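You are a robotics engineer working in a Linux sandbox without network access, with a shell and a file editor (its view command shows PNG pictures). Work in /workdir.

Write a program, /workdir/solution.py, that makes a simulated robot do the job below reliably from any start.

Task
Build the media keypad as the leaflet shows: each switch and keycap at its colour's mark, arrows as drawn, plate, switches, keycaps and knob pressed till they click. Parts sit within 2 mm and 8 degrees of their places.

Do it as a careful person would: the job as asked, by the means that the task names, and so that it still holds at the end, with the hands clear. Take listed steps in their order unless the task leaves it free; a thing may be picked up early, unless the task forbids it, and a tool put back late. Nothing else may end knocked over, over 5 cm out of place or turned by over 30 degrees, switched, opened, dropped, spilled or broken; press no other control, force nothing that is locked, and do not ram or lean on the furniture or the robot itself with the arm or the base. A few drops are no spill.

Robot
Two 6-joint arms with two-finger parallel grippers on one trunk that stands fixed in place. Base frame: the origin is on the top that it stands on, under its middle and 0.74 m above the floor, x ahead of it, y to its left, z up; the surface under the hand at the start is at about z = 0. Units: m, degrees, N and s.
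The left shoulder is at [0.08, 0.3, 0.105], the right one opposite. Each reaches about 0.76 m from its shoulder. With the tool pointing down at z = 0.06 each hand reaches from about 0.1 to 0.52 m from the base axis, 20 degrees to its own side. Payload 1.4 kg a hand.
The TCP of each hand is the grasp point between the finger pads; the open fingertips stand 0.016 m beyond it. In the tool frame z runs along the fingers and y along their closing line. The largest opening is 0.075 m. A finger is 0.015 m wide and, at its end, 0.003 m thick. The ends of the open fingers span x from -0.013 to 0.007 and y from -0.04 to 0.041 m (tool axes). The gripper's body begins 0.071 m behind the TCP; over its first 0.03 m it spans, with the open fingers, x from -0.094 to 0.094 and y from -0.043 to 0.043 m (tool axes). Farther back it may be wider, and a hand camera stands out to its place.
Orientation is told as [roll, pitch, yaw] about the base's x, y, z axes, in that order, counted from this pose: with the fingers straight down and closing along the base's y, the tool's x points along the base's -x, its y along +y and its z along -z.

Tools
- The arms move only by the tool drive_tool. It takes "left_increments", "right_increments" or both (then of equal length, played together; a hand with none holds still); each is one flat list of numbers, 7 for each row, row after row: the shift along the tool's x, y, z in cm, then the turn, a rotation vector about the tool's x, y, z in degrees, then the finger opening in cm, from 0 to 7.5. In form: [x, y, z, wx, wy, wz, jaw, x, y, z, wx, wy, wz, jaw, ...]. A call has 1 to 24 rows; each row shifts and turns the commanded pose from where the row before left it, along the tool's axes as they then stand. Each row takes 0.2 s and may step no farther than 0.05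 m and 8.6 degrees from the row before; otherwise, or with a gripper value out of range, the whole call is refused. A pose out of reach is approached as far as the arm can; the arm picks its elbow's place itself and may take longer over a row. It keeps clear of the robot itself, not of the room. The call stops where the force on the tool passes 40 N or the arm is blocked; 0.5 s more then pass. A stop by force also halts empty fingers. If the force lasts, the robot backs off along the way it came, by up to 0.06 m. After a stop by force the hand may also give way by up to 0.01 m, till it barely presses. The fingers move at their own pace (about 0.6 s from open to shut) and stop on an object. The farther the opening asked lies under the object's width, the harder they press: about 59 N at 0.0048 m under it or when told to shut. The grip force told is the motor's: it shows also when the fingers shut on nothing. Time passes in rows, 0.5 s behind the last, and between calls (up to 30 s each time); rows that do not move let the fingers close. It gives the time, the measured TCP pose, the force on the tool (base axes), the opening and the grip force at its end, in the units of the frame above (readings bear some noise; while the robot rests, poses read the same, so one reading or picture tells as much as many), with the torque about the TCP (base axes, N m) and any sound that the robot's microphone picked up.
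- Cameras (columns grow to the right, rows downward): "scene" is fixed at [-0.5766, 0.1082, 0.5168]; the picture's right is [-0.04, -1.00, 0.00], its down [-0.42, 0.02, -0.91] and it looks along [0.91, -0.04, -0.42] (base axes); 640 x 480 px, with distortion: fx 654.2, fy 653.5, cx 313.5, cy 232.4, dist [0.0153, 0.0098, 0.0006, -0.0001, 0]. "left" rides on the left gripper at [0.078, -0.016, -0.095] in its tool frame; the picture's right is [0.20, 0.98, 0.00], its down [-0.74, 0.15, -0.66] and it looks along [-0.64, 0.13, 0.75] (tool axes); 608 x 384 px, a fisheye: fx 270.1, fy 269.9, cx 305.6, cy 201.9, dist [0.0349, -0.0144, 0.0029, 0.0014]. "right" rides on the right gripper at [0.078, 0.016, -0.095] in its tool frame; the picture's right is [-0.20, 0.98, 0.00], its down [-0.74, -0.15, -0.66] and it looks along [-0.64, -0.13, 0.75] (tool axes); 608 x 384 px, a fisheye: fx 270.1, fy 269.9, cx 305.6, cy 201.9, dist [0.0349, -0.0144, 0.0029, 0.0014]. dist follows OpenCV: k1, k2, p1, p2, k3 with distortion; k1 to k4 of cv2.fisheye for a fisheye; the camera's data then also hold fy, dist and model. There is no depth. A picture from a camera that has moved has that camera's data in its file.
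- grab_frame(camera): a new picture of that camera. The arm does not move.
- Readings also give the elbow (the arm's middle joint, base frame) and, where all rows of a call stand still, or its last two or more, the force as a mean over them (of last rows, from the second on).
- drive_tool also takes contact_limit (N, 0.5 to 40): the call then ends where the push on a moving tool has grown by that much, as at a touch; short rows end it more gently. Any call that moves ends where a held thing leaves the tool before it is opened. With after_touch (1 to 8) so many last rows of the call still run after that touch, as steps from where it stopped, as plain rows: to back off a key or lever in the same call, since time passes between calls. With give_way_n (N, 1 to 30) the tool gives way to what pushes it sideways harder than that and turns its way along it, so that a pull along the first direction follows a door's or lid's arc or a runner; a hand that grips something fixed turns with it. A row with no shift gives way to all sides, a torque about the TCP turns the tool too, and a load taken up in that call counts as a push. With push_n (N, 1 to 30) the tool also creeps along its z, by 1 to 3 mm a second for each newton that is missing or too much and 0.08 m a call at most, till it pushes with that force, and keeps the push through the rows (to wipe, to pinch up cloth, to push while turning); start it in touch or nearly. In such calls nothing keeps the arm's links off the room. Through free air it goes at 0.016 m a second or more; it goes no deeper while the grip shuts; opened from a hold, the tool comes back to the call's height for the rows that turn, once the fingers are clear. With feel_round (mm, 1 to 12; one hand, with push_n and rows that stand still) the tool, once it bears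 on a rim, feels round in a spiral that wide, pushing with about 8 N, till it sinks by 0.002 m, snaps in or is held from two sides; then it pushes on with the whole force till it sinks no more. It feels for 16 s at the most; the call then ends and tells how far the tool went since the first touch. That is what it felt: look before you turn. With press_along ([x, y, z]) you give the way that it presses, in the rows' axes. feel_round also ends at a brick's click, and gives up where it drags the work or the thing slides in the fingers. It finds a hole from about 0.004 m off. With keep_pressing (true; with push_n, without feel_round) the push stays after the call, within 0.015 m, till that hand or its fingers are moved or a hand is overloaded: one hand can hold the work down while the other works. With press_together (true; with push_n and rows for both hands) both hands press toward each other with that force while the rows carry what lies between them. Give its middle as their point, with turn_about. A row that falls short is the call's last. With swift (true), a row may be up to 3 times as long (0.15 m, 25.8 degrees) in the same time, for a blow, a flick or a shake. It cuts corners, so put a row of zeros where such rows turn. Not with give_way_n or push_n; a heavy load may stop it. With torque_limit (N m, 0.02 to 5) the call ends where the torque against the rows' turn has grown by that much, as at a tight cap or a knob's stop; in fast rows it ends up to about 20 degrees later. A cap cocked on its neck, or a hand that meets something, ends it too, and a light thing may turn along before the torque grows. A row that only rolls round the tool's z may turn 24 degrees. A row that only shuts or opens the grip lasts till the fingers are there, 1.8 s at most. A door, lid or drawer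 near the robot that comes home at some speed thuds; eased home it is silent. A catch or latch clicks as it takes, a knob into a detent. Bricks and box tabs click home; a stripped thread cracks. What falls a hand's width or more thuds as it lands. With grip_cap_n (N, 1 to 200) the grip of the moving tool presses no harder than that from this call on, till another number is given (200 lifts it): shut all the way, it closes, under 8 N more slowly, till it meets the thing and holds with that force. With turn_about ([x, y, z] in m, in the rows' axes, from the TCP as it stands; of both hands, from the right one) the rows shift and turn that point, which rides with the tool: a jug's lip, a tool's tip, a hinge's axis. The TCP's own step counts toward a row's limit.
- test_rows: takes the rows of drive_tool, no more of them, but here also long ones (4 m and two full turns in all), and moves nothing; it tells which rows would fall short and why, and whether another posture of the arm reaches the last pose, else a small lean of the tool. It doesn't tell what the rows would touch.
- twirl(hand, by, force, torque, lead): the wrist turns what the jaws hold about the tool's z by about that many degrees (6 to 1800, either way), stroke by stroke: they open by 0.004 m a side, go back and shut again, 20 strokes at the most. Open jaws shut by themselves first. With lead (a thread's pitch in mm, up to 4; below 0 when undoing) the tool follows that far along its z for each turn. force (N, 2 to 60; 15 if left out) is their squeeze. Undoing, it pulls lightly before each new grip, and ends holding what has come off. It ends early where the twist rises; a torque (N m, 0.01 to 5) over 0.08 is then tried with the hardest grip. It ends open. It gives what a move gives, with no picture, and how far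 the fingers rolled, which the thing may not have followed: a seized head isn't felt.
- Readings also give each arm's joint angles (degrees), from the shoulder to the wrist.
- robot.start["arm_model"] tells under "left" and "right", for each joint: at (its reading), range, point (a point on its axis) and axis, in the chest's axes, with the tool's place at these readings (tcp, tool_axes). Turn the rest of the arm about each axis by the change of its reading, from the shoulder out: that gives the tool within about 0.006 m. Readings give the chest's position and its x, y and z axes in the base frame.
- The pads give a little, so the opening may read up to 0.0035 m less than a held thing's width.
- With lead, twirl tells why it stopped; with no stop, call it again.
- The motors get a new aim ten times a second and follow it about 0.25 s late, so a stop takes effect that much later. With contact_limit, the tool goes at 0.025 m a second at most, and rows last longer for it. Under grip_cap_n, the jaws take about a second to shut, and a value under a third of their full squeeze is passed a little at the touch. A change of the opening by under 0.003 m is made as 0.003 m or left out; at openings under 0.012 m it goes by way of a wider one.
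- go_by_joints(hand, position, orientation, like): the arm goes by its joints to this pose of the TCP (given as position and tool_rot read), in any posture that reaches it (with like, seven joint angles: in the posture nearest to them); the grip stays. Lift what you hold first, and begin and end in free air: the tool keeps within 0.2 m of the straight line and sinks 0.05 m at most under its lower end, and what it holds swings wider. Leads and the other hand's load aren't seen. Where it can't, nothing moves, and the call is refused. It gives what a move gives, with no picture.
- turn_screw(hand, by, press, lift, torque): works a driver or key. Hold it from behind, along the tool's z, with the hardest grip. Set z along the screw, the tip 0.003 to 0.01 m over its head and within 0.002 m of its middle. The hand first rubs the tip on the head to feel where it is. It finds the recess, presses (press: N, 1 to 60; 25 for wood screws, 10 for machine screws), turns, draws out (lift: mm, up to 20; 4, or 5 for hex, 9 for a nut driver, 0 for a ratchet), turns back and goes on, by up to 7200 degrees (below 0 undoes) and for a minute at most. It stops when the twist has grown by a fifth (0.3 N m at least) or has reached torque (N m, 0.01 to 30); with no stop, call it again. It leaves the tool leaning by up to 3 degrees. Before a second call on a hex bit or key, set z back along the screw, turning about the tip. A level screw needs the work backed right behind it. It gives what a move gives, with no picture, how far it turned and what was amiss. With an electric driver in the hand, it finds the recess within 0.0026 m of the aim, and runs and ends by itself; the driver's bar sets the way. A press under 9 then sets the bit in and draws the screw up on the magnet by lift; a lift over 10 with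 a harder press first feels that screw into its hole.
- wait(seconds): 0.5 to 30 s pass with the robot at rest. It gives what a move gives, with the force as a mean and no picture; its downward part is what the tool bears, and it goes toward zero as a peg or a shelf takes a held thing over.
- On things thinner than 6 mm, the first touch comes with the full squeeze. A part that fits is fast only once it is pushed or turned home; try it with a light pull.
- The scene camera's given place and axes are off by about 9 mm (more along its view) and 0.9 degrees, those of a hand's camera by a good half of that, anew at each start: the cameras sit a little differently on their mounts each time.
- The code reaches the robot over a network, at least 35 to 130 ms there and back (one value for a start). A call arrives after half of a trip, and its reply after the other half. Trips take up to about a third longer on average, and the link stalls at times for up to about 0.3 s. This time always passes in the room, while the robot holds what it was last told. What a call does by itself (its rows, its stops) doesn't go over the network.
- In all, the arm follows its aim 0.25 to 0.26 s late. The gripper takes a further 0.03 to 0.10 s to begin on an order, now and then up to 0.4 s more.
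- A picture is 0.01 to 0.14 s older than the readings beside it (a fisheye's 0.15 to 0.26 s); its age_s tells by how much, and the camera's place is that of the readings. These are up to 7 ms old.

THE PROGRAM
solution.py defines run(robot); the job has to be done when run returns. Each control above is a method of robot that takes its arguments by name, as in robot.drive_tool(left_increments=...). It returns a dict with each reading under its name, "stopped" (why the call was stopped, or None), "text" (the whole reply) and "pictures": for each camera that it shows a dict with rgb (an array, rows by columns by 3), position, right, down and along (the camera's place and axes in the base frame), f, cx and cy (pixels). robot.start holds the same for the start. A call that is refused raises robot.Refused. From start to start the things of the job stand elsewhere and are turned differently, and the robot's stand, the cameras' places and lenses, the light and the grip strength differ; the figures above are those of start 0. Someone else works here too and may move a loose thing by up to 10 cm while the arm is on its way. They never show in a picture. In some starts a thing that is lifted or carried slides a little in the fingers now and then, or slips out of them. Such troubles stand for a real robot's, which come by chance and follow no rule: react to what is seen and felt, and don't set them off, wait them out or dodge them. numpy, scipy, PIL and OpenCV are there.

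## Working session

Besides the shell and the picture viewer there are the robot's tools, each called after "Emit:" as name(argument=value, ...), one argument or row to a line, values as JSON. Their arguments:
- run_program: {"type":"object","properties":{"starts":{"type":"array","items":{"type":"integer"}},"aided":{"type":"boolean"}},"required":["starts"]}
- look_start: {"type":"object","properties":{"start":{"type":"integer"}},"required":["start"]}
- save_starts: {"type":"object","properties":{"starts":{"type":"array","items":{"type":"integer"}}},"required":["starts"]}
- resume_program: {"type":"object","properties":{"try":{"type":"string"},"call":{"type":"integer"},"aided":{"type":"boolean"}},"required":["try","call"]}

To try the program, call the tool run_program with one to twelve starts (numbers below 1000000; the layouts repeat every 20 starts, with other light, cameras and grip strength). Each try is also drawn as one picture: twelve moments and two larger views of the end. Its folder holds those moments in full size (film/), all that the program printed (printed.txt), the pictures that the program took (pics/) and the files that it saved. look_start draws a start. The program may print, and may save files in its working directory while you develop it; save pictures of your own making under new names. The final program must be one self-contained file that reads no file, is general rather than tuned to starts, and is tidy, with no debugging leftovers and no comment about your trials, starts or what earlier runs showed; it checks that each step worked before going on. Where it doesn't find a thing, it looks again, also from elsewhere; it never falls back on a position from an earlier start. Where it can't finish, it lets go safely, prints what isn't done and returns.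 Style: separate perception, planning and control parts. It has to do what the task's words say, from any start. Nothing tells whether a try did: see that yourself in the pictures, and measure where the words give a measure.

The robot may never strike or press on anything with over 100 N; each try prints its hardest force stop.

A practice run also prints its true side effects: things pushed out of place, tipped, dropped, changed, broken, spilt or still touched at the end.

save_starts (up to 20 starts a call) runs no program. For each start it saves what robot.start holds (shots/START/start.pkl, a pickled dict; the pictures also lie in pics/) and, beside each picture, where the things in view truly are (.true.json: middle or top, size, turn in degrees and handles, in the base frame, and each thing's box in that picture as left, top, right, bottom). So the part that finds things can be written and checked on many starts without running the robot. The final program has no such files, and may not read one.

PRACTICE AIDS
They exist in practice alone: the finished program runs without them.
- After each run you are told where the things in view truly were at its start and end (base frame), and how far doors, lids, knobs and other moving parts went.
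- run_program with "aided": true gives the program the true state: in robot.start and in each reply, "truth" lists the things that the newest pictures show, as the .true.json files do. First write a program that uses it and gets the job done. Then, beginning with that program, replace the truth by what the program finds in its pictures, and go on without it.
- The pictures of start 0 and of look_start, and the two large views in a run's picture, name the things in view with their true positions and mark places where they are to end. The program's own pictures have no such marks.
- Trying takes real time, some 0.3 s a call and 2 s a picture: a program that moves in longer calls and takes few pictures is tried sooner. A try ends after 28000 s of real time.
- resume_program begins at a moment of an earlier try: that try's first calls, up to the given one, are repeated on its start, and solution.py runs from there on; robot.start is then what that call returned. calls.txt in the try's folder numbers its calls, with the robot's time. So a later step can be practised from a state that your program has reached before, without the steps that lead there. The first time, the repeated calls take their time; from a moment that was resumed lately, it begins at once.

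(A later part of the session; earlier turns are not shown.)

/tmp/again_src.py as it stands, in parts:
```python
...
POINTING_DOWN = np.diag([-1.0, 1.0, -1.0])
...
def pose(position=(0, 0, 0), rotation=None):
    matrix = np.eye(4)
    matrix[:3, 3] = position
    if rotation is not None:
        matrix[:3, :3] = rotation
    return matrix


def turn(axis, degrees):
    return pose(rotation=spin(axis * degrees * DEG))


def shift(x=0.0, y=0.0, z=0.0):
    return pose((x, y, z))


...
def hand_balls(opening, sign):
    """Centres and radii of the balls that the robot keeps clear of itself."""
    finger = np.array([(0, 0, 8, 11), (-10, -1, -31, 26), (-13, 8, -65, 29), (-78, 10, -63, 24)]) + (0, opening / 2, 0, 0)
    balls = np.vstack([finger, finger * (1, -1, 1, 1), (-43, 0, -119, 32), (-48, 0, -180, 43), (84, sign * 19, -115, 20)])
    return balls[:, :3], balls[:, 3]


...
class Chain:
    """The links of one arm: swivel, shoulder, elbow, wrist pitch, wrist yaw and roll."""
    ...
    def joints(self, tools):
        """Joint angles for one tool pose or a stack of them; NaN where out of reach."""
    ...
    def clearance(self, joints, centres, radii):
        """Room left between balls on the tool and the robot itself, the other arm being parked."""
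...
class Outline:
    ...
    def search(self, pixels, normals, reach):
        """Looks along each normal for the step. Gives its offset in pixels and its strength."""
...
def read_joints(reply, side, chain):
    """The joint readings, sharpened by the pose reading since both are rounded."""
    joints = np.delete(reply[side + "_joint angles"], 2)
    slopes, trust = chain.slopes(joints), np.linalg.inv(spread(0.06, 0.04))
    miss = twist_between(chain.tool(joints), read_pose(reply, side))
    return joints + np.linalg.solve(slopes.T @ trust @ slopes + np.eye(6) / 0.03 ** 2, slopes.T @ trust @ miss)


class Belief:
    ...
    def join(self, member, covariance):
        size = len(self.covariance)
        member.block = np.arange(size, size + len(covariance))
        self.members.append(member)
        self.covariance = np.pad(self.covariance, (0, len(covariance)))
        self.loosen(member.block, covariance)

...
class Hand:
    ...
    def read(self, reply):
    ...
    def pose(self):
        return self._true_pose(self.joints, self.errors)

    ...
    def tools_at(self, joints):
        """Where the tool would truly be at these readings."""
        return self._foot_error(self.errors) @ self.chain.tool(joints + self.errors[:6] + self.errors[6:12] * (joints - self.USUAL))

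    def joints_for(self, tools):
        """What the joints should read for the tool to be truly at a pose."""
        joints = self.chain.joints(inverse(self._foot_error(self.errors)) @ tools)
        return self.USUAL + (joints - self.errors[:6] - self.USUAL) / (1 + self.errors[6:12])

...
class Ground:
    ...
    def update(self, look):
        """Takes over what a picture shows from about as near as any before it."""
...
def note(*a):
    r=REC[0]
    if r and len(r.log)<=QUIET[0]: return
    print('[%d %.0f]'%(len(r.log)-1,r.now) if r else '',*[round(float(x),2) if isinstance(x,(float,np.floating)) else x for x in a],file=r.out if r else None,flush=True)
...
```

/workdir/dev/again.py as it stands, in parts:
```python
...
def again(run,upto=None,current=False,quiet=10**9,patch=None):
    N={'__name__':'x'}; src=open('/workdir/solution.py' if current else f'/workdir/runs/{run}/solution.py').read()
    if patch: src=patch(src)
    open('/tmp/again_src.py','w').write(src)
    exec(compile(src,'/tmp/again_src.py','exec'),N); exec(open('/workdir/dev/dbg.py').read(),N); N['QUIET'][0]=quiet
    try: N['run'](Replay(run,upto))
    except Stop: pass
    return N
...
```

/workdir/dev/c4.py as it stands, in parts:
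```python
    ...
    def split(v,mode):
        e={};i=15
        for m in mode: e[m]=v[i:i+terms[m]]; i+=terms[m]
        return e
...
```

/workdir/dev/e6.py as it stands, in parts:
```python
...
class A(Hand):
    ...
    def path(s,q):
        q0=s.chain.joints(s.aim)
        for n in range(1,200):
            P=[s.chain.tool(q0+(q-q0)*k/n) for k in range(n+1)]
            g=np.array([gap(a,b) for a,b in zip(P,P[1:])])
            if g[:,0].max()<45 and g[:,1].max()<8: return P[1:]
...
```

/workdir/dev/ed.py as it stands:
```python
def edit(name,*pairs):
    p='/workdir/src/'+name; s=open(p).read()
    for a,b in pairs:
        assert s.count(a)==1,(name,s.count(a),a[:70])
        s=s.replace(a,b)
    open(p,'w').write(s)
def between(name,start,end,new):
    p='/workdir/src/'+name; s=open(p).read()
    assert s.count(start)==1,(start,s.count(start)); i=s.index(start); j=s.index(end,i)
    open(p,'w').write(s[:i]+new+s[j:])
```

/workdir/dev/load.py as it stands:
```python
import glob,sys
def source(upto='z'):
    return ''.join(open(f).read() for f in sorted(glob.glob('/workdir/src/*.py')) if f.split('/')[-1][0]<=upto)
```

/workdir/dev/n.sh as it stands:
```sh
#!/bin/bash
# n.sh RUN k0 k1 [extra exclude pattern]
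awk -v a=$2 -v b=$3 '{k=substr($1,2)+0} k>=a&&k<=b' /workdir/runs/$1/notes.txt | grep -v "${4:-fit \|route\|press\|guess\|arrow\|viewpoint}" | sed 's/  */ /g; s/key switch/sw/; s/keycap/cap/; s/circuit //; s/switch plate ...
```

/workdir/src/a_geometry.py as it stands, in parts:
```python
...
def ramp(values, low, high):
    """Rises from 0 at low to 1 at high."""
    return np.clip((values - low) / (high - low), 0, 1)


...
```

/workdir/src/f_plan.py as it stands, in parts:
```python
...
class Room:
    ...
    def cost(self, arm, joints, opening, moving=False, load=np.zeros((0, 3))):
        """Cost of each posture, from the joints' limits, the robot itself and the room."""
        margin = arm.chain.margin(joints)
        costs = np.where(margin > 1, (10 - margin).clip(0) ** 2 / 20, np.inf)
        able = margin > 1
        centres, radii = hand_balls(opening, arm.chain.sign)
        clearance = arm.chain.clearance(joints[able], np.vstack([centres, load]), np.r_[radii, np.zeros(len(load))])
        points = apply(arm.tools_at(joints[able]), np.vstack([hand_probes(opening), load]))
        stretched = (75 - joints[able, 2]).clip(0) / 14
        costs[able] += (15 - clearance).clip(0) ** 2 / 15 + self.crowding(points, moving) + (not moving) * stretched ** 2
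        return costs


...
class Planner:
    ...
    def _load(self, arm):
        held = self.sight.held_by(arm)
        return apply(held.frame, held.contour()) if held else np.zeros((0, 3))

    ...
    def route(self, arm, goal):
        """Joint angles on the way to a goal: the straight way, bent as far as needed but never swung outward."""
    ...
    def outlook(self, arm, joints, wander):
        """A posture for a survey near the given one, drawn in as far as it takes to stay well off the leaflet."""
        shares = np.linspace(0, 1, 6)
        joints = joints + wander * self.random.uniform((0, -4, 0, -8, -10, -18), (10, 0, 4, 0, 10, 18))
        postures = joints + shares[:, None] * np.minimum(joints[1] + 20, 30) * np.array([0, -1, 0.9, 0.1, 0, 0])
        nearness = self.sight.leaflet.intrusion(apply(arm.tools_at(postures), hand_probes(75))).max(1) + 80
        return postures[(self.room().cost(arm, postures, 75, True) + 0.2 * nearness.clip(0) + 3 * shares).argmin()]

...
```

```bash
cd /workdir; dev/n.sh 019_start56 255 670 "guess\|arrow\|route\|fit \|viewpoint" | cut -c1-130 | grep -v "yellow\|blue sw\|red cap" | head -90
```

```text
[256 338] FOUND blue cap [-50.8 -68.1 1.1] yaw -9 tilt 2 | true [-50. -68. 6.] yaw -9 tilt 0
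[264 346] GRIP green sw 14.4 [-0.56 0.1 -1.13]
[267 348] HELD green sw 14.4 [-1. 0.3 -0. -0.2 -2.5 -0.2]
[267 348] leg green sw left cost 1.3 0.0 tilt 12.53 to [260.91 162.29 16.11] SEAT
[282 367] TRY green sw [0. 0.] True [ 0.9 0.4 2.3 1.2 -0.2 0.2] F [-1.7 1.5 5.1]
[283 368] press 6.0 [ 0.7 -0.3 9. ] 0
[284 369] press 9.7 [ 0.4 0.1 11.7] 0
[285 370] press 13.4 [-2.1 1. 15.3] 0
[286 371] press 17.1 [ 0. -1.5 19.7] 0
[287 372] press 20.8 [-0.1 -0.4 21.9] 0
[291 374] HITCH the green sw has turned in the fingers
[291 374] leg green sw left cost 21.81 0.0 tilt 22.67 to [300. 0. 0.] STOPOVER
[302 390] FOUND volume knob [211.5 1.8 12.2] yaw 160 tilt 92 | true [354. 39. 8.] yaw -118 tilt 0
[302 390] leg green sw left cost 2.52 0.36 tilt 15.0 to [260.86 161.64 15.75] SEAT
[307 400] FOUND volume knob [354.9 40.2 0.2] yaw -1 tilt 2 | true [354. 39. 8.] yaw -118 tilt 0
[307 400] FOUND green sw [303.3 2.8 3.8] yaw -149 tilt 30 | true [300. 1. 8.] yaw 31 tilt 31
[307 400] HITCH the green sw does not lie as it did
[307 400] leg green sw left cost 2.69 0.53 tilt 15.0 to [260.82 161.58 15.67] SEAT
[318 412] GRIP green sw 14.4 [ 0.1 0.68 -0.68]
[321 414] HELD green sw 14.4 [ 0.5 0.2 -0.9 -0.1 2.2 -0.6]
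[321 414] leg green sw left cost 1.95 0.0 tilt 12.76 to [261.1 161.36 15.7 ] SEAT
[333 430] TRY green sw [0. 0.] True [ 0.9 0.4 2.2 0.1 -1.4 0. ] F [-0.8 -0.4 2.4]
[334 431] press 6.0 [-0.3 1.1 4.4] 0
[335 433] press 9.7 [ 0. 1.2 10.7] 0
[336 434] press 13.4 [-1. 0. 14.7] 0
[337 435] press 17.1 [ 1.5 -0.7 19.2] 0
[338 436] press 20.8 [-0.7 1.1 21.8] 0
[344 441] SEATED green sw (True, False) [ 0.2 -0. -0.9 0.6 -2.8 0.6] [261. 161. 24.] yaw -74 tilt 0
[355 456] press 6.0 [0.2 0.1 6.2] 0
[356 457] TEXT None heard: snap
[356 457] press 9.7 [ 0.3 1.2 11. ] 1
[360 460] SEATED green sw (True, True) [ 0.6 -0.3 -0.5 -1.1 -3.1 0.3] [261. 161. 23.] yaw -74 tilt 0
[392 496] press 6.0 [-0.3 0.1 5.6] 0
[393 497] TEXT None heard: snap
[393 497] press 9.7 [ 0.1 0.1 10.6] 1
[399 503] leg purple sw left cost 2.39 0.82 tilt 15.0 to [248.37 206.09 16.3 ] SEAT
[411 515] GRIP purple sw 14.4 [ 0.58 0.24 -1.25]
[414 517] HELD purple sw 14.4 [-2. 0.3 -0. -0.2 -4.3 0.5]
[414 517] leg purple sw left cost 0.64 0.0 tilt 10.74 to [248.39 206.11 16.32] SEAT
[426 531] TRY purple sw [0. 0.] True [ 1.3 0.3 1.4 1.5 -2.3 -0.3] F [0.1 0. 5.3]
[427 532] press 6.0 [-1. -0.4 8.9] 0
[428 533] press 9.7 [ 0.1 -0.9 13.8] 0
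[429 534] press 13.4 [-1.4 -1.1 15.2] 0
[430 535] press 17.1 [-0.4 -1. 19.1] 0
[431 536] press 20.8 [-0.8 -0.7 21.9] 0
[437 541] SEATED purple sw (True, False) [-0.2 1.2 0.8 1.8 2.3 -1.6] [248. 206. 26.] yaw -163 tilt 23
[441 547] HITCH the purple sw does not stand in its seat
[441 547] leg purple sw left cost 1.67 0.09 tilt 15.0 to [248.33 206.11 16.11] SEAT
[453 562] GRIP purple sw 14.4 [ 0.06 0.12 -0.67]
[456 564] HELD purple sw 14.4 [-4.3 0.4 3.5 0. -4.8 2.1]
[456 564] leg purple sw left cost 0.58 0.0 tilt 10.19 to [248.36 206.3 16.16] SEAT
[471 581] TRY purple sw [0. 0.] True [ 1. -0.1 0.2 1.1 -2. -0. ] F [-2.3 0.6 2.7]
[472 582] press 6.0 [-0.8 -0.6 7.8] 0
[473 583] press 9.7 [-0.4 1.1 12.1] 0
[474 584] press 13.4 [ 0.1 -0.5 15.3] 0
[475 585] press 17.1 [ 0.8 -1. 19.5] 0
[476 586] press 20.8 [ 0. -0.9 23. ] 0
[482 592] SEATED purple sw (True, False) [-0.1 1.7 2.5 -2.4 1.4 -0.5] [248. 206. 26.] yaw -164 tilt 23
[482 592] leg purple sw left cost 0.86 0.01 tilt 0.0 to [248.58 206.33 16.08] SEAT
[495 605] GRIP purple sw 14.4 [-0.5 0.09 -0.37]
[498 607] HELD purple sw 14.4 [ 0.4 0.2 -1. -0.8 7.6 0.1]
[498 607] leg purple sw left cost 14.5 0.0 tilt 7.61 to [248.54 206.29 16.08] SEAT
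[509 620] TRY purple sw [0. 0.] True [ 0.4 -0.3 2.9 1.1 -1.3 -0. ] F [-0.5 -0.8 5.6]
[510 620] press 6.0 [1.4 0.1 7.3] 0
[511 622] press 9.7 [-0.2 -0.6 11.3] 0
[512 623] press 13.4 [ 0.7 0.8 15.7] 0
[513 624] press 17.1 [-0.8 -0.3 19.4] 0
[514 625] press 20.8 [-0.9 -1.9 20.3] 0
[522 633] TRY purple sw [0. 0.] True [ 0.6 -0.2 3.2 0.9 -1.7 -0. ] F [-1. -0.1 6.4]
[523 634] press 6.0 [0.3 0.2 7.1] 0
[524 635] press 9.7 [ 0.6 -1.7 10.9] 0
[525 636] press 13.4 [ 0. -1.7 14.6] 0
[526 637] press 17.1 [-1.2 -0.4 18.7] 0
[527 638] press 20.8 [ 0.3 -1.9 21.7] 0
[531 641] HITCH the purple sw has turned in the fingers
[531 641] leg purple sw left cost 20.7 0.0 tilt 14.07 to [300. 0. 0.] STOPOVER
[542 657] leg purple sw left cost 2.2 0.41 tilt 15.0 to [248.74 206.13 15.94] SEAT
[546 662] FOUND volume knob [221.9 4.2 12.2] yaw -138 tilt 89 | true [354. 39. 8.] yaw -118 tilt 0
[554 669] GRIP purple sw 14.4 [-0.29 -0.21 -0.68]
[557 672] HELD purple sw 14.4 [ 0.9 0.3 -0.8 -0.9 0.2 -0.2]
[557 672] leg purple sw left cost 2.03 0.0 tilt 14.86 to [248.86 206.14 15.94] SEAT
[574 696] TRY purple sw [0. 0.] True [ 0.1 0.5 0.7 2.5 -0.2 -0.1] F [-0.5 0.3 3.4]
[575 697] press 6.0 [-0.3 -0.2 6.7] 0
[576 698] press 9.7 [-0.3 -0.8 8.6] 0
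[577 700] press 13.4 [ 0. -1.1 14. ] 0
[578 700] press 17.1 [ 1.3 -0.5 16.9] 0
[579 702] press 20.8 [-1.1 -1.1 20.3] 0
[585 707] SEATED purple sw (True, False) [ 0.1 0.4 0.5 1.8 -0.3 -0.2] [249. 205. 24.] yaw 16 tilt 0
[594 719] TEXT None heard: snap
[595 720] press 6.0 [0.8 0.5 9.1] 0
```

```bash
cd /workdir; cat dev/st.py; python dev/st.py 019 | head -80
```

```text
"""statistics of grips and insertions: python st.py 018"""
import sys,re,glob,numpy as np,collections
np.set_printoptions(suppress=True,precision=1,linewidth=200)
def kind(s): return 'sw' if 'key switch' in s else 'cap' if 'keycap' in s else 'plate' if 'plate' in s else 'board' if 'board' in s else 'knob'
H=collections.defaultdict(list); T=collections.defaultdict(list); N=collections.defaultdict(list); S=collections.defaultdict(list)
vec=lambda s:[np.array(x.split(),float) for x in re.findall(r'\[([^\[\]]*)\]',s)[1:]]
for f in sorted(sum((glob.glob(f'/workdir/runs/{r}_start*/notes.txt') for r in sys.argv[1:]),[])):
    tries=[]
    for l in open(f):
        if ' HELD ' in l: H[kind(l)].append(vec(l)[0])
        if ' TRY ' in l: tries.append((vec(l)[0],vec(l)[1],'True' in l))
        if ' SEATED ' in l:
            k=kind(l); N[k].append(len(tries)); S[k].append(vec(l)[0])
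            T[k]+=[(i==len(tries)-1,*t) for i,t in enumerate(tries)]; tries=[]
        if ' HITCH ' in l or 'STOPOVER' in l: tries=[]
for k in H:
    a=np.array(H[k]); print(k,'held mean',a.mean(0),'sd',a.std(0),'z range',a[:,2].min(),a[:,2].max())
    print('   tries',sorted(collections.Counter(N[k]).items()),'seated sd',np.std(S[k],0))
    for last in (True,False):
        a=np.array([t[2] for t in T[k] if t[0]==last]); o=np.array([t[1] for t in T[k] if t[0]==last])
        if len(a): print('   last' if last else '   miss',len(a),'z pct',np.percentile(a[:,2],[0,10,50,90,100]),'xy-offset rms',np.sqrt(((a[:,:2]-o)**2).mean(0)))
board held mean [ 0.2 -0.  -0.2 -0.1 -0.6 -0.2] sd [0.5 0.2 0.6 1.3 1.7 0.4] z range -1.5 0.7
   tries [(1, 12)] seated sd [0.9 0.4 0.6 0.7 0.4 0.2]
   last 12 z pct [0.  0.  1.2 2.9 3. ] xy-offset rms [1.  0.5]
plate held mean [ 0.1 -0.  -0.3  0.3 -0.1  0. ] sd [0.5 0.  0.5 0.5 0.2 0.2] z range -1.4 0.4
   tries [(1, 10), (2, 1), (5, 1)] seated sd [1.3 0.4 0.8 0.7 0.2 0.1]
   last 12 z pct [1.  1.1 2.  2.7 2.9] xy-offset rms [1.  0.3]
   miss 5 z pct [6.9 7.  7.3 7.4 7.4] xy-offset rms [0.7 0.3]
sw held mean [-0.6  0.   0.3 -0.1 -1.   0. ] sd [0.9 0.2 0.9 1.1 1.8 0.5] z range -1.9 3.6
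   tries [(0, 3), (1, 51), (2, 6), (3, 4), (5, 1)] seated sd [0.4 0.4 0.8 1.1 1.2 0.5]
   last 62 z pct [-0.9 -0.2  0.9  1.9  2.9] xy-offset rms [0.8 0.5]
   miss 18 z pct [2.1 2.3 3.8 5.6 5.7] xy-offset rms [0.9 0.6]
cap held mean [ 0.2 -0.  -0.2  0.2  1.4  0. ] sd [0.6 0.1 0.6 0.5 0.8 0.4] z range -2.0 1.5
   tries [(1, 57), (10, 1)] seated sd [2.1 0.5 1.4 0.6 1.2 0.6]
   last 58 z pct [-1.7 -0.2  0.5  1.4  2.9] xy-offset rms [0.8 0.4]
   miss 9 z pct [2.2 2.4 2.6 2.9 2.9] xy-offset rms [3.7 2.4]
knob held mean [-0.2 -0.  -0.2  0.  -1.4  0.1] sd [0.9 0.2 0.8 0.8 1.3 0.2] z range -1.1 1.9
   tries [(1, 10), (4, 1)] seated sd [2.9 3.3 1.  2.9 2.3 2.5]
   last 11 z pct [-0.2  1.5  2.2  5.3  9.9] xy-offset rms [1.7 0.9]
   miss 3 z pct [ 7.9  8.1  8.8 10.2 10.6] xy-offset rms [4.3 2.6]
```

```bash
cd /workdir; cat > dev/sw.py <<'E'
"""one line per insertion: python sw.py RUN kind"""
import sys,re,glob,numpy as np
vec=lambda s:[np.array(x.split(),float) for x in re.findall(r'\[([^\[\]]*)\]',s)[1:]]
f1=lambda v:' '.join('%.1f'%x for x in v)
for f in sorted(glob.glob(f'/workdir/runs/{sys.argv[1]}_start*/notes.txt')):
    cur=None
    for l in open(f):
        if ' GRIP ' in l:
            if cur and sys.argv[2] in cur[0] and (len(sys.argv)>3 or not (len(cur)==6 and 'True, True' in cur[-1])): print(f.split('/')[-2][-2:],*cur)
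            cur=[l[:5]+' '.join(l.split()[3:6]),'gz%.1f'%vec(l)[0][2]]
        if not cur: continue
        if ' HELD ' in l: v=vec(l)[0]; cur.append('H(%s)'%f1(v[[0,2,4]]))
        if ' leg ' in l and cur[-1].startswith('H('): cur[-1]+=' t%.0f'%float(l.split('tilt')[1].split()[0])+(' STOP' if 'STOPOVER' in l else '')
        if ' TRY ' in l: cur.append('T(%s)'%f1(vec(l)[1][:3]))
        if ' press ' in l:
            p='p%.0f%s'%(float(l.split()[3]),'!' if l.split()[-1]!='0' else '')
            if cur[-1].startswith('p'): cur[-1]=p
            else: cur.append(p)
        if ' SEATED ' in l: cur.append(re.search(r'\(.*\)',l)[0]+l.split('yaw')[-1].split('tilt')[-1].rstrip())
        if ' HITCH ' in l: cur.append('HITCH')
E
python dev/sw.py 019 "key switch" | sed 's/key switch//' | cut -c1-250
```

```text
42 [232 red  gz-0.1 H(-0.3 0.3 -1.2) t2 STOP t0 HITCH HITCH HITCH HITCH HITCH HITCH HITCH
42 [397 red  gz1.8 H(-1.5 2.0 3.6) t109 STOP t75 STOP
42 [424 red  gz-0.0 H(0.3 -0.5 0.5) t75 STOP t15
42 [603 purple  gz-0.5 H(-0.4 -0.5 -0.9) t1 T(-0.9 -0.1 4.2) T(-0.2 -0.0 0.6) p6! (True, True) 0
46 [152 red  gz-0.3 H(0.2 -0.3 -0.9) t1 T(1.7 0.9 4.0) T(0.3 -0.5 0.1) p6! (True, True) 0
46 [203 yellow  gz-0.5 H(-1.3 0.1 -1.2) t14 T(0.6 0.6 4.0) T(0.0 0.1 0.3) p6! (True, True) 0
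46 [254 green  gz0.9 H(0.6 0.4 0.3) t30 HITCH T(-0.9 1.2 0.3) p6! (True, True) 0
46 [297 blue  gz-0.2 H(-1.1 0.3 -1.7) t2 T(1.8 -0.2 3.8) T(1.1 0.4 0.5) p6! (True, True) 0
48 [332 purple  gz-0.4 H(-0.6 -0.1 -0.5) t1 T(-1.1 0.0 1.2) p10! (True, True) 0 HITCH HITCH HITCH HITCH HITCH HITCH HITCH HITCH HITCH HITCH HITCH HITCH
53 [226 green  gz-0.4 H(-0.7 0.2 1.9) t73 STOP t0
53 [288 blue  gz-0.8 H(-1.9 -0.2 -1.6) t13 T(0.1 0.6 2.7) p21 T(-0.4 0.8 -0.4) p10! (True, True) 0
56 [201 yellow  gz-0.1 H(-0.8 0.8 -2.9) t12 T(1.0 0.2 2.6) p21 T(0.5 -0.1 2.7) p21 T(-0.7 -0.5 0.0) p6! (True, True) 0
56 [264 green  gz-1.1 H(-1.0 -0.0 -2.5) t13 T(0.9 0.4 2.3) p21 HITCH HITCH
56 [318 green  gz-0.7 H(0.5 -0.9 2.2) t13 T(0.9 0.4 2.2) p21 (True, False) 0 p10! (True, True) 0
56 [411 purple  gz-1.2 H(-2.0 -0.0 -4.3) t11 T(1.3 0.3 1.4) p21 (True, False) 23 HITCH
56 [453 purple  gz-0.7 H(-4.3 3.5 -4.8) t10 T(1.0 -0.1 0.2) p21 (True, False) 23
56 [495 purple  gz-0.4 H(0.4 -1.0 7.6) t8 T(0.4 -0.3 2.9) p21 T(0.6 -0.2 3.2) p21 HITCH
56 [554 purple  gz-0.7 H(0.9 -0.8 0.2) t15 T(0.1 0.5 0.7) p21 (True, False) 0 p24 (True, True) 0
57 [145 red  gz-0.4 H(-0.9 -0.1 -0.9) t29 T(-0.3 0.6 4.0) T(0.1 -0.2 3.8) T(-0.4 -1.0 1.2) p10! (True, True) 0
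57 [243 green  gz-0.8 H(-0.3 -0.6 1.2) t46 HITCH HITCH HITCH
57 [292 green  gz0.8 HITCH
58 [149 red  gz0.1 H(-0.4 0.2 -2.9) t12 T(0.8 -0.2 2.3) p21 T(0.8 0.4 2.1) p21 T(1.0 -1.9 -0.9) p10! (True, True) 0
58 [259 green  gz1.4 H(-1.5 1.6 -1.4) t2 T(0.8 -0.6 2.4) p21 T(0.7 -0.5 -0.6) p10! (True, True) 0
58 [350 purple  gz-0.6 H(-1.0 -0.3 -1.6) t2 T(0.8 -0.8 2.4) p21 T(1.2 0.2 2.3) p21 T(-0.0 -0.7 -0.6) p21 (True, False) 0 p10! (True, True) 0
59 [187 yellow  gz0.1 H(-0.2 0.6 -0.0) t15 T(0.6 -0.2 5.7) T(0.8 -0.5 5.7) T(0.4 -1.2 5.5) T(1.0 -0.3 5.3) p21 T(-1.4 0.1 1.5) p10! (True, True) 0
59 [264 green  gz-1.4 H(1.5 -1.9 -2.9) t33 STOP t0
```

```bash
cd /workdir; dev/n.sh 019_start43 430 470 "guess\|arrow\|fit " | cut -c1-170 | head -30; cd dev; python - <<'E'
from lead import *
import glob,os
for p in sorted(glob.glob('/workdir/runs/01[689]_*')):
    run=os.path.basename(p); L=pickle.load(open(p+'/rec.pkl','rb')); n=0
    for k,(name,kw,d) in enumerate(L):
        if 'would meet' in d.get('text','') and n<4:
            s='left' if 'left_increments' in kw else 'right'; ch=Chain(s); q=read_joints(d,s,ch); n+=1
            print(run,k,s,q.round(),'clear %.0f'%ch.clearance(q[None],*hand_balls(d[s+'_grip_width']*1000,ch.sign))[0], d['text'].split('short by')[1][:25].split('\n')[0])
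E
```

```text
[432 491] HELD yellow cap 16.8 [ 0.7 -0.2 -0.1 1.3 1.7 0.5]
[432 491] leg yellow cap left cost 4.58 0.0 tilt 16.7 to [261.1 245.17 30.8 ] SEAT
[432 491] route left [ 15.66 -23.9 129.82 54.13 88.61 -4.55] worst 0.0 ends [0. 0.] bend [0. 0. 0. 0. 0. 0.]
[448 511] TRY yellow cap [0. 0.] False [ 0.9 -0.2 2.4 -0.5 1.3 0.2] F [-1.8 0.8 5.6]
[449 512] press 6.0 [-0.5 0.2 8.2] 0
[450 513] TEXT None left hand out of reach, approached as far as the arm can: row 1 (row 1: the arm would meet the robot's body; short by 0.004 m and 1.0 degrees)
[450 513] press 9.7 [-0.9 0.5 9.5] 0
[451 514] TEXT None heard: snap
[452 514] TEXT None left hand out of reach, approached as far as the arm can: row 1 (row 1: the arm would meet the robot's body; short by 0.004 m and 1.0 degrees)
[454 517] TEXT None left hand out of reach, approached as far as the arm can: row 1 (row 1: the arm would meet the robot's body; short by 0.011 m and 3.0 degrees)
[456 517] SEATED yellow cap (False, True) [-15.5 -3.1 -8.1 -0.9 5.3 0.1] [261. 246. 34.] yaw -24 tilt 0
[456 517] leg green cap left cost 34.88 10.96 tilt 45.0 to [310. 40. 0.] STOPOVER
[459 521] route left [ 80.65 28.81 101.51 58.11 133.2 -69.26] worst 2.5 ends [0.31 0. ] bend [0. 0. 0. 0. 0. 0.]
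[462 528] FOUND volume knob [217.2 -16.1 12.2] yaw 135 tilt 88 | true [429. 39. 8.] yaw 17 tilt 0
[462 528] FOUND green cap [287.8 7.6 4.2] yaw 21 tilt 1 | true [287. 8. 6.] yaw 21 tilt 0
[462 528] HITCH the green cap does not lie as it did
[462 528] leg green cap left cost 1.42 0.0 tilt 0.0 to [282.09 235.35 30.73] SEAT
[462 528] route left [47.43 21.92 91.4 61.9 90.62 72.47] worst 0.0 ends [0. 0.] bend [ 6.27 -4.3 -2.98 1.54 20.12 -3.01]
016_start10 34 left [ 31. -27. 140.  68.  88. -60.] clear 24  0.011 m and 5.0 degrees)
016_start10 299 right [  4. -30. 138.  71.  90.  46.] clear 20  0.008 m and 4.0 degrees)
016_start7 404 left [ 48. -33. 143.  38.  83.  -9.] clear 3  0.012 m and 1.0 degrees)
018_start43 171 left [ 75.  40.  66.  60. 123. -70.] clear -10  0.009 m and 5.0 degrees)
018_start49 681 right [ 111.  -15.  128.   66.   77. -103.] clear 34  0.004 m and 1.0 degrees)
019_start43 450 left [ 16. -21. 137.  46.  89.  -4.] clear 15  0.004 m and 1.0 degrees)
019_start43 452 left [ 16. -20. 137.  46.  89.  -4.] clear 14  0.004 m and 1.0 degrees)
019_start43 454 left [ 16. -20. 138.  47.  89.  -4.] clear 6  0.011 m and 3.0 degrees)
019_start48 357 right [ 80. -37. 144.  81. 131. 108.] clear -0  0.016 m and 2.0 degrees)
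019_start48 360 right [ 81. -39. 145.  81. 132. 110.] clear -1  0.021 m and 5.0 degrees)
019_start48 363 right [ 81. -38. 145.  81. 134. 109.] clear 0  0.019 m and 3.0 degrees)
019_start48 366 right [ 80. -39. 145.  81. 134. 107.] clear 1  0.017 m and 3.0 degrees)
019_start56 766 right [129.  29.  82.  77.  98. -37.] clear 5  0.017 m and 2.0 degrees)
019_start56 769 right [129.  30.  82.  77.  98. -36.] clear 5  0.017 m and 6.0 degrees)
019_start56 772 right [129.  29.  82.  76.  97. -37.] clear 5  0.028 m and 5.0 degrees)
019_start56 775 right [129.  30.  82.  76.  98. -37.] clear 4  0.029 m and 4.0 degrees)
```

```bash
cd /workdir; cat > dev/ff.py <<'E'
"""false and true recognitions with their scores: python ff.py RUN"""
import sys,re,glob,numpy as np,collections
T=collections.defaultdict(list)
for f in sorted(glob.glob(f'/workdir/runs/{sys.argv[1]}_start*/notes.txt')):
    g=''
    for l in open(f):
        if ' guess ' in l: g=l
        if ' FOUND ' in l and 'None' not in l:
            v=[np.array(x.split(),float) for x in re.findall(r'\[([^\[\]]*)\]',l)[1:]]
            t=[float(x) for x in re.findall(r'tilt (-?\d+)',l)]
            bad=np.hypot(*(v[0]-v[1])[:2])>(25 if re.search('board|plate|case',l) else 14) or abs(t[0]-t[1])>25
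            m=re.search(r'(\w+) ([\d.]+) s([\d.]+)',g); name=l.split('FOUND')[1].split('[')[0].split()[-1]
            if bad: print(f.split('/')[-2][-2:],l.split(']')[0][1:],l.split('FOUND')[1].split('[')[0],v[0][:2].round(),t,v[1][:2],re.search(r'a\d+ d\d+|$',g)[0],m[2],m[3])
            else: T[name].append((float(m[2]),float(m[3])))
for k,v in T.items(): v=np.array(v); print(k,len(v),'fault',np.percentile(v[:,0],[10,50,75,90,100]).round(2),'support',np.percentile(v[:,1],[0,10,25,50]).round(2))
E
python dev/ff.py 019
```

```text
42 268 360  purple key switch  [ 70. -25.] [31.0, 0.0] [306.  26.] a90 d165 0.51 0.70
43 249 299  green keycap  [290.   7.] [89.0, 0.0] [287.   8.] a153 d184 0.54 0.89
43 462 528  volume knob  [217. -16.] [88.0, 0.0] [429.  39.] a181 d181 0.63 0.75
44 446 562  volume knob  [295. 100.] [92.0, 0.0] [428.  70.] a186 d188 0.51 0.64
48 34 63  red keycap  [ 156. -234.] [99.0, 0.0] [ 151. -228.] a86 d232 0.49 0.98
54 230 280  yellow keycap  [ 155. -186.] [98.0, 0.0] [ 163. -184.] a67 d225 0.31 0.88
56 64 96  blue keycap  [198. -32.] [91.0, 0.0] [-50. -68.] a130 d220 0.40 0.94
56 302 390  volume knob  [212.   2.] [92.0, 0.0] [354.  39.] a206 d204 0.31 0.82
56 546 662  volume knob  [222.   4.] [89.0, 0.0] [354.  39.] a201 d210 0.30 0.84
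58 131 174  green keycap  [141. 177.] [88.0, 0.0] [144. 180.] a150 d185 0.42 0.91
59 20 37  switch plate  [156. -51.] [2.0, 0.0] [169. -22.]  4.00 0.78
59 322 400  green keycap  [ 573. -100.] [104.0, 0.0] [ 296. -257.] a127 d171 0.52 0.84
59 337 416  blue keycap  [ 587. -105.] [97.0, 0.0] [ 419. -492.] a104 d167 0.56 0.79
board 14 fault [0.17 0.2  0.39 0.54 0.61] support [0.68 0.87 0.93 0.96]
plate 12 fault [3. 5. 5. 5. 5.] support [0.65 0.86 0.92 0.95]
case 12 fault [3. 3. 3. 3. 3.] support [0.86 0.86 0.89 0.9 ]
switch 66 fault [0.3  0.46 0.6  0.74 0.91] support [0.72 0.84 0.9  0.93]
keycap 64 fault [0.12 0.21 0.29 0.38 0.74] support [0.89 0.93 0.96 0.99]
knob 16 fault [0.06 0.17 0.48 0.72 0.93] support [0.87 0.9  0.95 1.  ]
```

```bash
cd /workdir; cp -r src src_019; cd dev; cat ed.py; cat build.py; cat load.py; python - <<'E'
from ed import *
between('f_plan.py','    def route(self, arm, goal):','    def outlook(','''    def route(self, arm, goal):
        """Joint angles on the way to a goal: the straight way, bent as far as needed but never swung outward."""
        room, load = self.room(), self._load(arm)
        low, high = arm.chain.LOW + 1.5, arm.chain.HIGH - 1.5
        low[0] = min(arm.joints[0], goal[0]) - 2
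        shares = (1 - np.cos(np.linspace(0, np.pi, 25)))[:, None] / 2
        straight = arm.joints + shares * (goal - arm.joints)
        bows = np.sin(np.pi * shares).clip(0) ** 0.7 * np.c_[np.ones(25), 1 - 2 * shares]
        ends = room.cost(arm, straight[[0, -1]], arm.opening, True, load).clip(0, 500)
        excused = (ends * ramp(np.c_[shares, 1 - shares], 0.2, 0)).max(1)
        usual, best = np.array([10, 10, 12, 10, 10, 20]), np.zeros((2, 6))
        for scale in (1, 1, 0.5, 1.5, 0.7, 0.3) * 4:
            bends = best + scale * usual * self.random.standard_normal((40, 2, 6)) * self.random.uniform(0, 1.4, (40, 2, 1))
            bends[:2] = best, 0.7 * best
            paths = np.clip(straight + bows @ bends, low, high)
            costs = room.cost(arm, paths.reshape(-1, 6), arm.opening, True, load).reshape(40, -1).clip(0, 500)
            excess = (costs - excused).clip(0)
            choice = ((excess + excess ** 2 / 4).sum(1) + 4 * ((bends / usual) ** 2).sum((1, 2))).argmin()
            best = bends[choice]
            if excess[choice].max() < 4:
                break
        note('route', arm.side, goal, 'worst', excess[choice].max(), 'ends', ends, 'bend', best[0])
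        return paths[choice, 2::2]

''')
E
grep -n "def ramp" -A4 ../src/a_geometry.py
```

```text
def edit(name,*pairs):
    p='/workdir/src/'+name; s=open(p).read()
    for a,b in pairs:
        assert s.count(a)==1,(name,s.count(a),a[:70])
        s=s.replace(a,b)
    open(p,'w').write(s)
def between(name,start,end,new):
    p='/workdir/src/'+name; s=open(p).read()
    assert s.count(start)==1,(start,s.count(start)); i=s.index(start); j=s.index(end,i)
    open(p,'w').write(s[:i]+new+s[j:])
import sys
from load import *
s=source().replace('def run(robot)','def main(robot)')+open('/workdir/dev/hooks.py').read()
for f in sys.argv[1:]: s+=open(f).read()
open('/workdir/solution.py','w').write(s)
import glob,sys
def source(upto='z'):
    return ''.join(open(f).read() for f in sorted(glob.glob('/workdir/src/*.py')) if f.split('/')[-1][0]<=upto)
103:def ramp(values, low, high):
104-    """Rises from 0 at low to 1 at high."""
105-    return np.clip((values - low) / (high - low), 0, 1)
106-
107-
```

```bash
cd /workdir/dev; python - <<'E'
from ed import *
edit('f_plan.py',('costs[able] += (15 - clearance).clip(0) ** 2 / 15','costs[able] += (20 - clearance).clip(0) ** 2 / 18'))
E
cat > rt.py <<'E'
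"""route test: old against new planner in the state of a recorded run"""
import sys,time,types
from again import *
N=again('019_start56',764); N['QUIET'][0]=10**9
job=N['JOB'][0]; P=job.planner; old=N['Planner'].route; oldcost=N['Room'].cost
exec(open('/workdir/src/f_plan.py').read(),N); new=N['Planner'].route
arm=job.arms[1]; rng=np.random.default_rng(0); room=P.room(); globals().update({k:N[k] for k in 'pose turn shift X Y Z POINTING_DOWN hand_balls apply hand_probes'.split()})
def posture(near):
    while 1:
        p=rng.uniform((-130,-200,50),(120,60,60)) if near else rng.uniform((100,-450,50),(450,200,70))
        q=arm.joints_for(shift(*p)@turn(Z,rng.uniform(0,360))@pose(rotation=POINTING_DOWN)@turn(Y,rng.choice([-45,-30,-15,0,15,30])))
        if not np.isnan(q).any() and room.cost(arm,q[None],arm.opening,True,P._load(arm))[0]<12: return q
def judge(q0,path):
    pts=np.vstack([np.linspace(a,b,12) for a,b in zip([q0,*path],path)])
    c=arm.chain.clearance(pts,*hand_balls(arm.opening,arm.chain.sign)); return c.min()-min(c[0],c[-1],12)
pairs=[(arm.joints.copy(),posture(0)) for _ in range(20)]+[(posture(1),posture(0)) for _ in range(40)]+[(posture(0),posture(1)) for _ in range(20)]+[(posture(0),posture(0)) for _ in range(20)]
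for name,f in (('old',old),('new',new)):
    out=[]; t=time.time()
    for a,b in pairs:
        arm.joints=a; path=f(P,arm,b); path=path[1::2] if name=='old' else path
        out.append(judge(a,path))
    out=np.array(out); print(name,'%.2fs each'%((time.time()-t)/len(pairs)),[((o<-2).sum(),(o<-8).sum(),o.min().round()) for o in (out[:20],out[20:60],out[60:80],out[80:])])
E
OMP_NUM_THREADS=1 python rt.py | tail -2
```

```text
old 0.04s each [(np.int64(19), np.int64(19), np.float64(-38.0)), (np.int64(4), np.int64(2), np.float64(-45.0)), (np.int64(2), np.int64(1), np.float64(-32.0)), (np.int64(0), np.int64(0), np.float64(0.0))]
new 0.10s each [(np.int64(14), np.int64(14), np.float64(-37.0)), (np.int64(1), np.int64(0), np.float64(-6.0)), (np.int64(1), np.int64(1), np.float64(-31.0)), (np.int64(0), np.int64(0), np.float64(0.0))]
```

```bash
cd /workdir/dev; cat >> rt.py <<'E'
import pickle
pickle.dump((pairs,),open('/tmp/pairs.pkl','wb'))
a,b=pairs[0]; arm.joints=a; path=new(P,arm,b); print(a,b)
for q in path: print(q.round(),arm.tools_at(q)[:3,3].round(),arm.chain.clearance(q[None],*hand_balls(arm.opening,1)).round(),room.cost(arm,q[None],arm.opening,True,P._load(arm)).round())
print('retract')
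for s in np.linspace(0,1,11):
    q=a+s*np.array([0,-50,35,5,0,0]); print(q.round(),arm.tools_at(q)[:3,3].round(),arm.chain.clearance(q[None],*hand_balls(arm.opening,1)).round(),room.cost(arm,q[None],arm.opening,True,P._load(arm)).round())
E
OMP_NUM_THREADS=1 python rt.py | tail -25
```

```text
[131.47  30.54  81.89  77.85  97.82 -35.82] [  5.8  -18.39 139.57  27.43  89.61  -1.69]
[115.  26.  75.  73.  95. -30.] [-64.  48. 103.] [-11.] [54.]
[ 89.  18.  66.  64.  89. -21.] [ 85. 129. 204.] [40.] [0.]
[60.  8. 59. 53. 84. -9.] [271.  93. 353.] [65.] [0.]
[36. -4. 57. 41. 78.  3.] [360. -32. 494.] [208.] [0.]
[ 22. -15.  62.  31.  74.  13.] [ 349. -123.  572.] [215.] [0.]
[ 17. -23.  73.  23.  73.  20.] [ 329. -149.  574.] [220.] [0.]
[ 18. -29.  89.  19.  73.  22.] [ 338. -140.  509.] [221.] [0.]
[ 20. -30. 105.  18.  76.  20.] [ 362. -131.  396.] [219.] [0.]
[ 19. -29. 120.  19.  80.  15.] [ 376. -150.  269.] [174.] [0.]
[ 14. -26. 130.  22.  84.   9.] [ 370. -198.  160.] [117.] [1.]
[  9. -22. 137.  25.  87.   3.] [ 346. -248.   87.] [74.] [3.]
[  6. -18. 140.  27.  90.  -2.] [ 323. -275.   51.] [51.] [8.]
retract
[131.  31.  82.  78.  98. -36.] [-112.  -30.   61.] [15.] [2.]
[131.  26.  85.  78.  98. -36.] [-103.  -41.   78.] [24.] [0.]
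[131.  21.  89.  79.  98. -36.] [-92. -53.  93.] [12.] [3.]
[131.  16.  92.  79.  98. -36.] [-81. -66. 106.] [4.] [14.]
[131.  11.  96.  80.  98. -36.] [-69. -79. 117.] [6.] [12.]
[131.   6.  99.  80.  98. -36.] [-57. -93. 126.] [16.] [1.]
[131.   1. 103.  81.  98. -36.] [ -45. -107.  134.] [31.] [0.]
[131.  -4. 106.  81.  98. -36.] [ -32. -121.  139.] [49.] [1.]
[131.  -9. 110.  82.  98. -36.] [ -20. -135.  143.] [64.] [1.]
[131. -14. 113.  82.  98. -36.] [  -7. -149.  144.] [62.] [1.]
[131. -19. 117.  83.  98. -36.] [   5. -163.  144.] [55.] [1.]
```

```bash
cd /workdir/dev; python - <<'E'
from ed import *
between('f_plan.py','    def route(self, arm, goal):','    def outlook(','''    def _bent(self, room, arm, start, goal):
        """The straight way between two postures, bent as far as needed but never swung outward, with its worst cost."""
        load, usual, best = self._load(arm), np.array([10, 10, 12, 10, 10, 20]), np.zeros((2, 6))
        low, high = arm.chain.LOW + 1.5, arm.chain.HIGH - 1.5
        low[0] = min(start[0], goal[0]) - 2
        shares = (1 - np.cos(np.linspace(0, np.pi, 25)))[:, None] / 2
        straight = start + shares * (goal - start)
        bows = np.sin(np.pi * shares).clip(0) ** 0.7 * np.c_[np.ones(25), 1 - 2 * shares]
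        ends = room.cost(arm, straight[[0, -1]], arm.opening, True, load).clip(0, 500)
        excused = (ends * ramp(np.c_[shares, 1 - shares], 0.2, 0)).max(1)
        for scale in (1, 1, 0.5, 1.5, 0.7, 0.3) * 3:
            steps = scale * self.random.standard_normal((40, 2, 6)) * self.random.uniform(0, 1.4, (40, 2, 1))
            bends = np.vstack([[best, 0.7 * best], best + steps]).clip(-3, 3)
            paths = np.clip(straight + bows @ (bends * usual), low, high)
            costs = room.cost(arm, paths.reshape(-1, 6), arm.opening, True, load).reshape(len(paths), -1)
            excess = (costs - excused).clip(0, 500)
            choice = ((excess + excess ** 2 / 4).sum(1) + 4 * (bends ** 2).sum((1, 2))).argmin()
            best = bends[choice]
            if excess[choice].max() < 4:
                break
        return paths[choice, 2::2], excess[choice].max()

    def route(self, arm, goal):
        """Joint angles on the way to a goal. Where the direct way is barred, the hand is drawn in on the way."""
        room, start, options = self.room(), arm.joints, []
        first, last = (np.r_[joints[0], Chain.PARKED[1:5], joints[5]] for joints in (start, goal))
        for stations in ((start, goal), (start, first, goal), (start, last, goal), (start, first, last, goal)):
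            paths, costs = zip(*(self._bent(room, arm, *ends) for ends in zip(stations, stations[1:])))
            options.append((max(costs) + len(stations), np.vstack(paths)))
            if max(costs) < 6:
                break
        note('route', arm.side, goal, 'costs', np.array([option[0] for option in options]))
        return min(options, key=lambda option: option[0])[1]

''')
E
sed -i "s/new=N\['Planner'\].route/new=N['Planner'].route; P.__class__._bent=N['Planner']._bent/" rt.py; sed -i '/^print(.retract.)/,$d' rt.py; OMP_NUM_THREADS=1 python rt.py | tail -30
```

```text
Trying again: something lies where the part was to be set down.
Trying again: the blue keycap does not lie as it did.
cpu 74 calls 765
old 0.04s each [(np.int64(19), np.int64(19), np.float64(-38.0)), (np.int64(4), np.int64(2), np.float64(-45.0)), (np.int64(2), np.int64(1), np.float64(-32.0)), (np.int64(0), np.int64(0), np.float64(0.0))]
new 0.10s each [(np.int64(0), np.int64(0), np.float64(0.0)), (np.int64(0), np.int64(0), np.float64(-1.0)), (np.int64(0), np.int64(0), np.float64(0.0)), (np.int64(0), np.int64(0), np.float64(0.0))]
[131.47  30.54  81.89  77.85  97.82 -35.82] [  5.8  -18.39 139.57  27.43  89.61  -1.69]
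[132.  30.  83.  77.  97. -37.] [-114.  -35.   57.] [16.] [1.]
[132.  29.  86.  77.  95. -39.] [-114.  -45.   54.] [19.] [0.]
[133.  26.  90.  76.  93. -41.] [-109.  -58.   56.] [24.] [0.]
[133.  21.  95.  75.  92. -44.] [-97. -73.  62.] [30.] [0.]
[132.  15. 101.  75.  92. -46.] [-79. -90.  72.] [19.] [0.]
[131.   7. 107.  75.  92. -48.] [ -58. -106.   85.] [18.] [0.]
[130.  -0. 112.  76.  92. -48.] [ -37. -123.   98.] [33.] [0.]
[130.  -7. 115.  77.  92. -47.] [ -22. -138.  110.] [56.] [0.]
[130. -13. 117.  79.  92. -44.] [ -14. -151.  121.] [73.] [0.]
[130. -17. 117.  80.  91. -41.] [ -12. -162.  132.] [64.] [0.]
[131. -19. 116.  81.  90. -38.] [ -15. -168.  140.] [57.] [1.]
[131. -20. 115.  82.  90. -36.] [ -18. -171.  146.] [54.] [1.]
[129. -20. 115.  81.  90. -35.] [ -15. -166.  144.] [53.] [0.]
[123. -20. 117.  78.  90. -34.] [  -4. -154.  138.] [51.] [0.]
[113. -20. 119.  74.  90. -31.] [  18. -136.  128.] [32.] [0.]
[100. -20. 121.  68.  90. -27.] [  52. -118.  117.] [30.] [0.]
[ 85. -19. 124.  62.  90. -23.] [  98. -107.  104.] [41.] [0.]
[ 69. -19. 127.  55.  90. -19.] [ 154. -109.   91.] [39.] [0.]
[ 52. -19. 130.  48.  90. -14.] [ 210. -129.   79.] [39.] [0.]
[ 37. -19. 133.  41.  90. -10.] [ 257. -163.   69.] [40.] [0.]
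[ 24. -19. 136.  35.  90.  -7.] [ 291. -203.   61.] [42.] [0.]
[ 14. -18. 138.  31.  90.  -4.] [ 311. -240.   55.] [46.] [0.]
[  8. -18. 139.  28.  90.  -2.] [ 320. -266.   52.] [50.] [3.]
[  6. -18. 140.  27.  90.  -2.] [ 323. -275.   51.] [51.] [8.]
```

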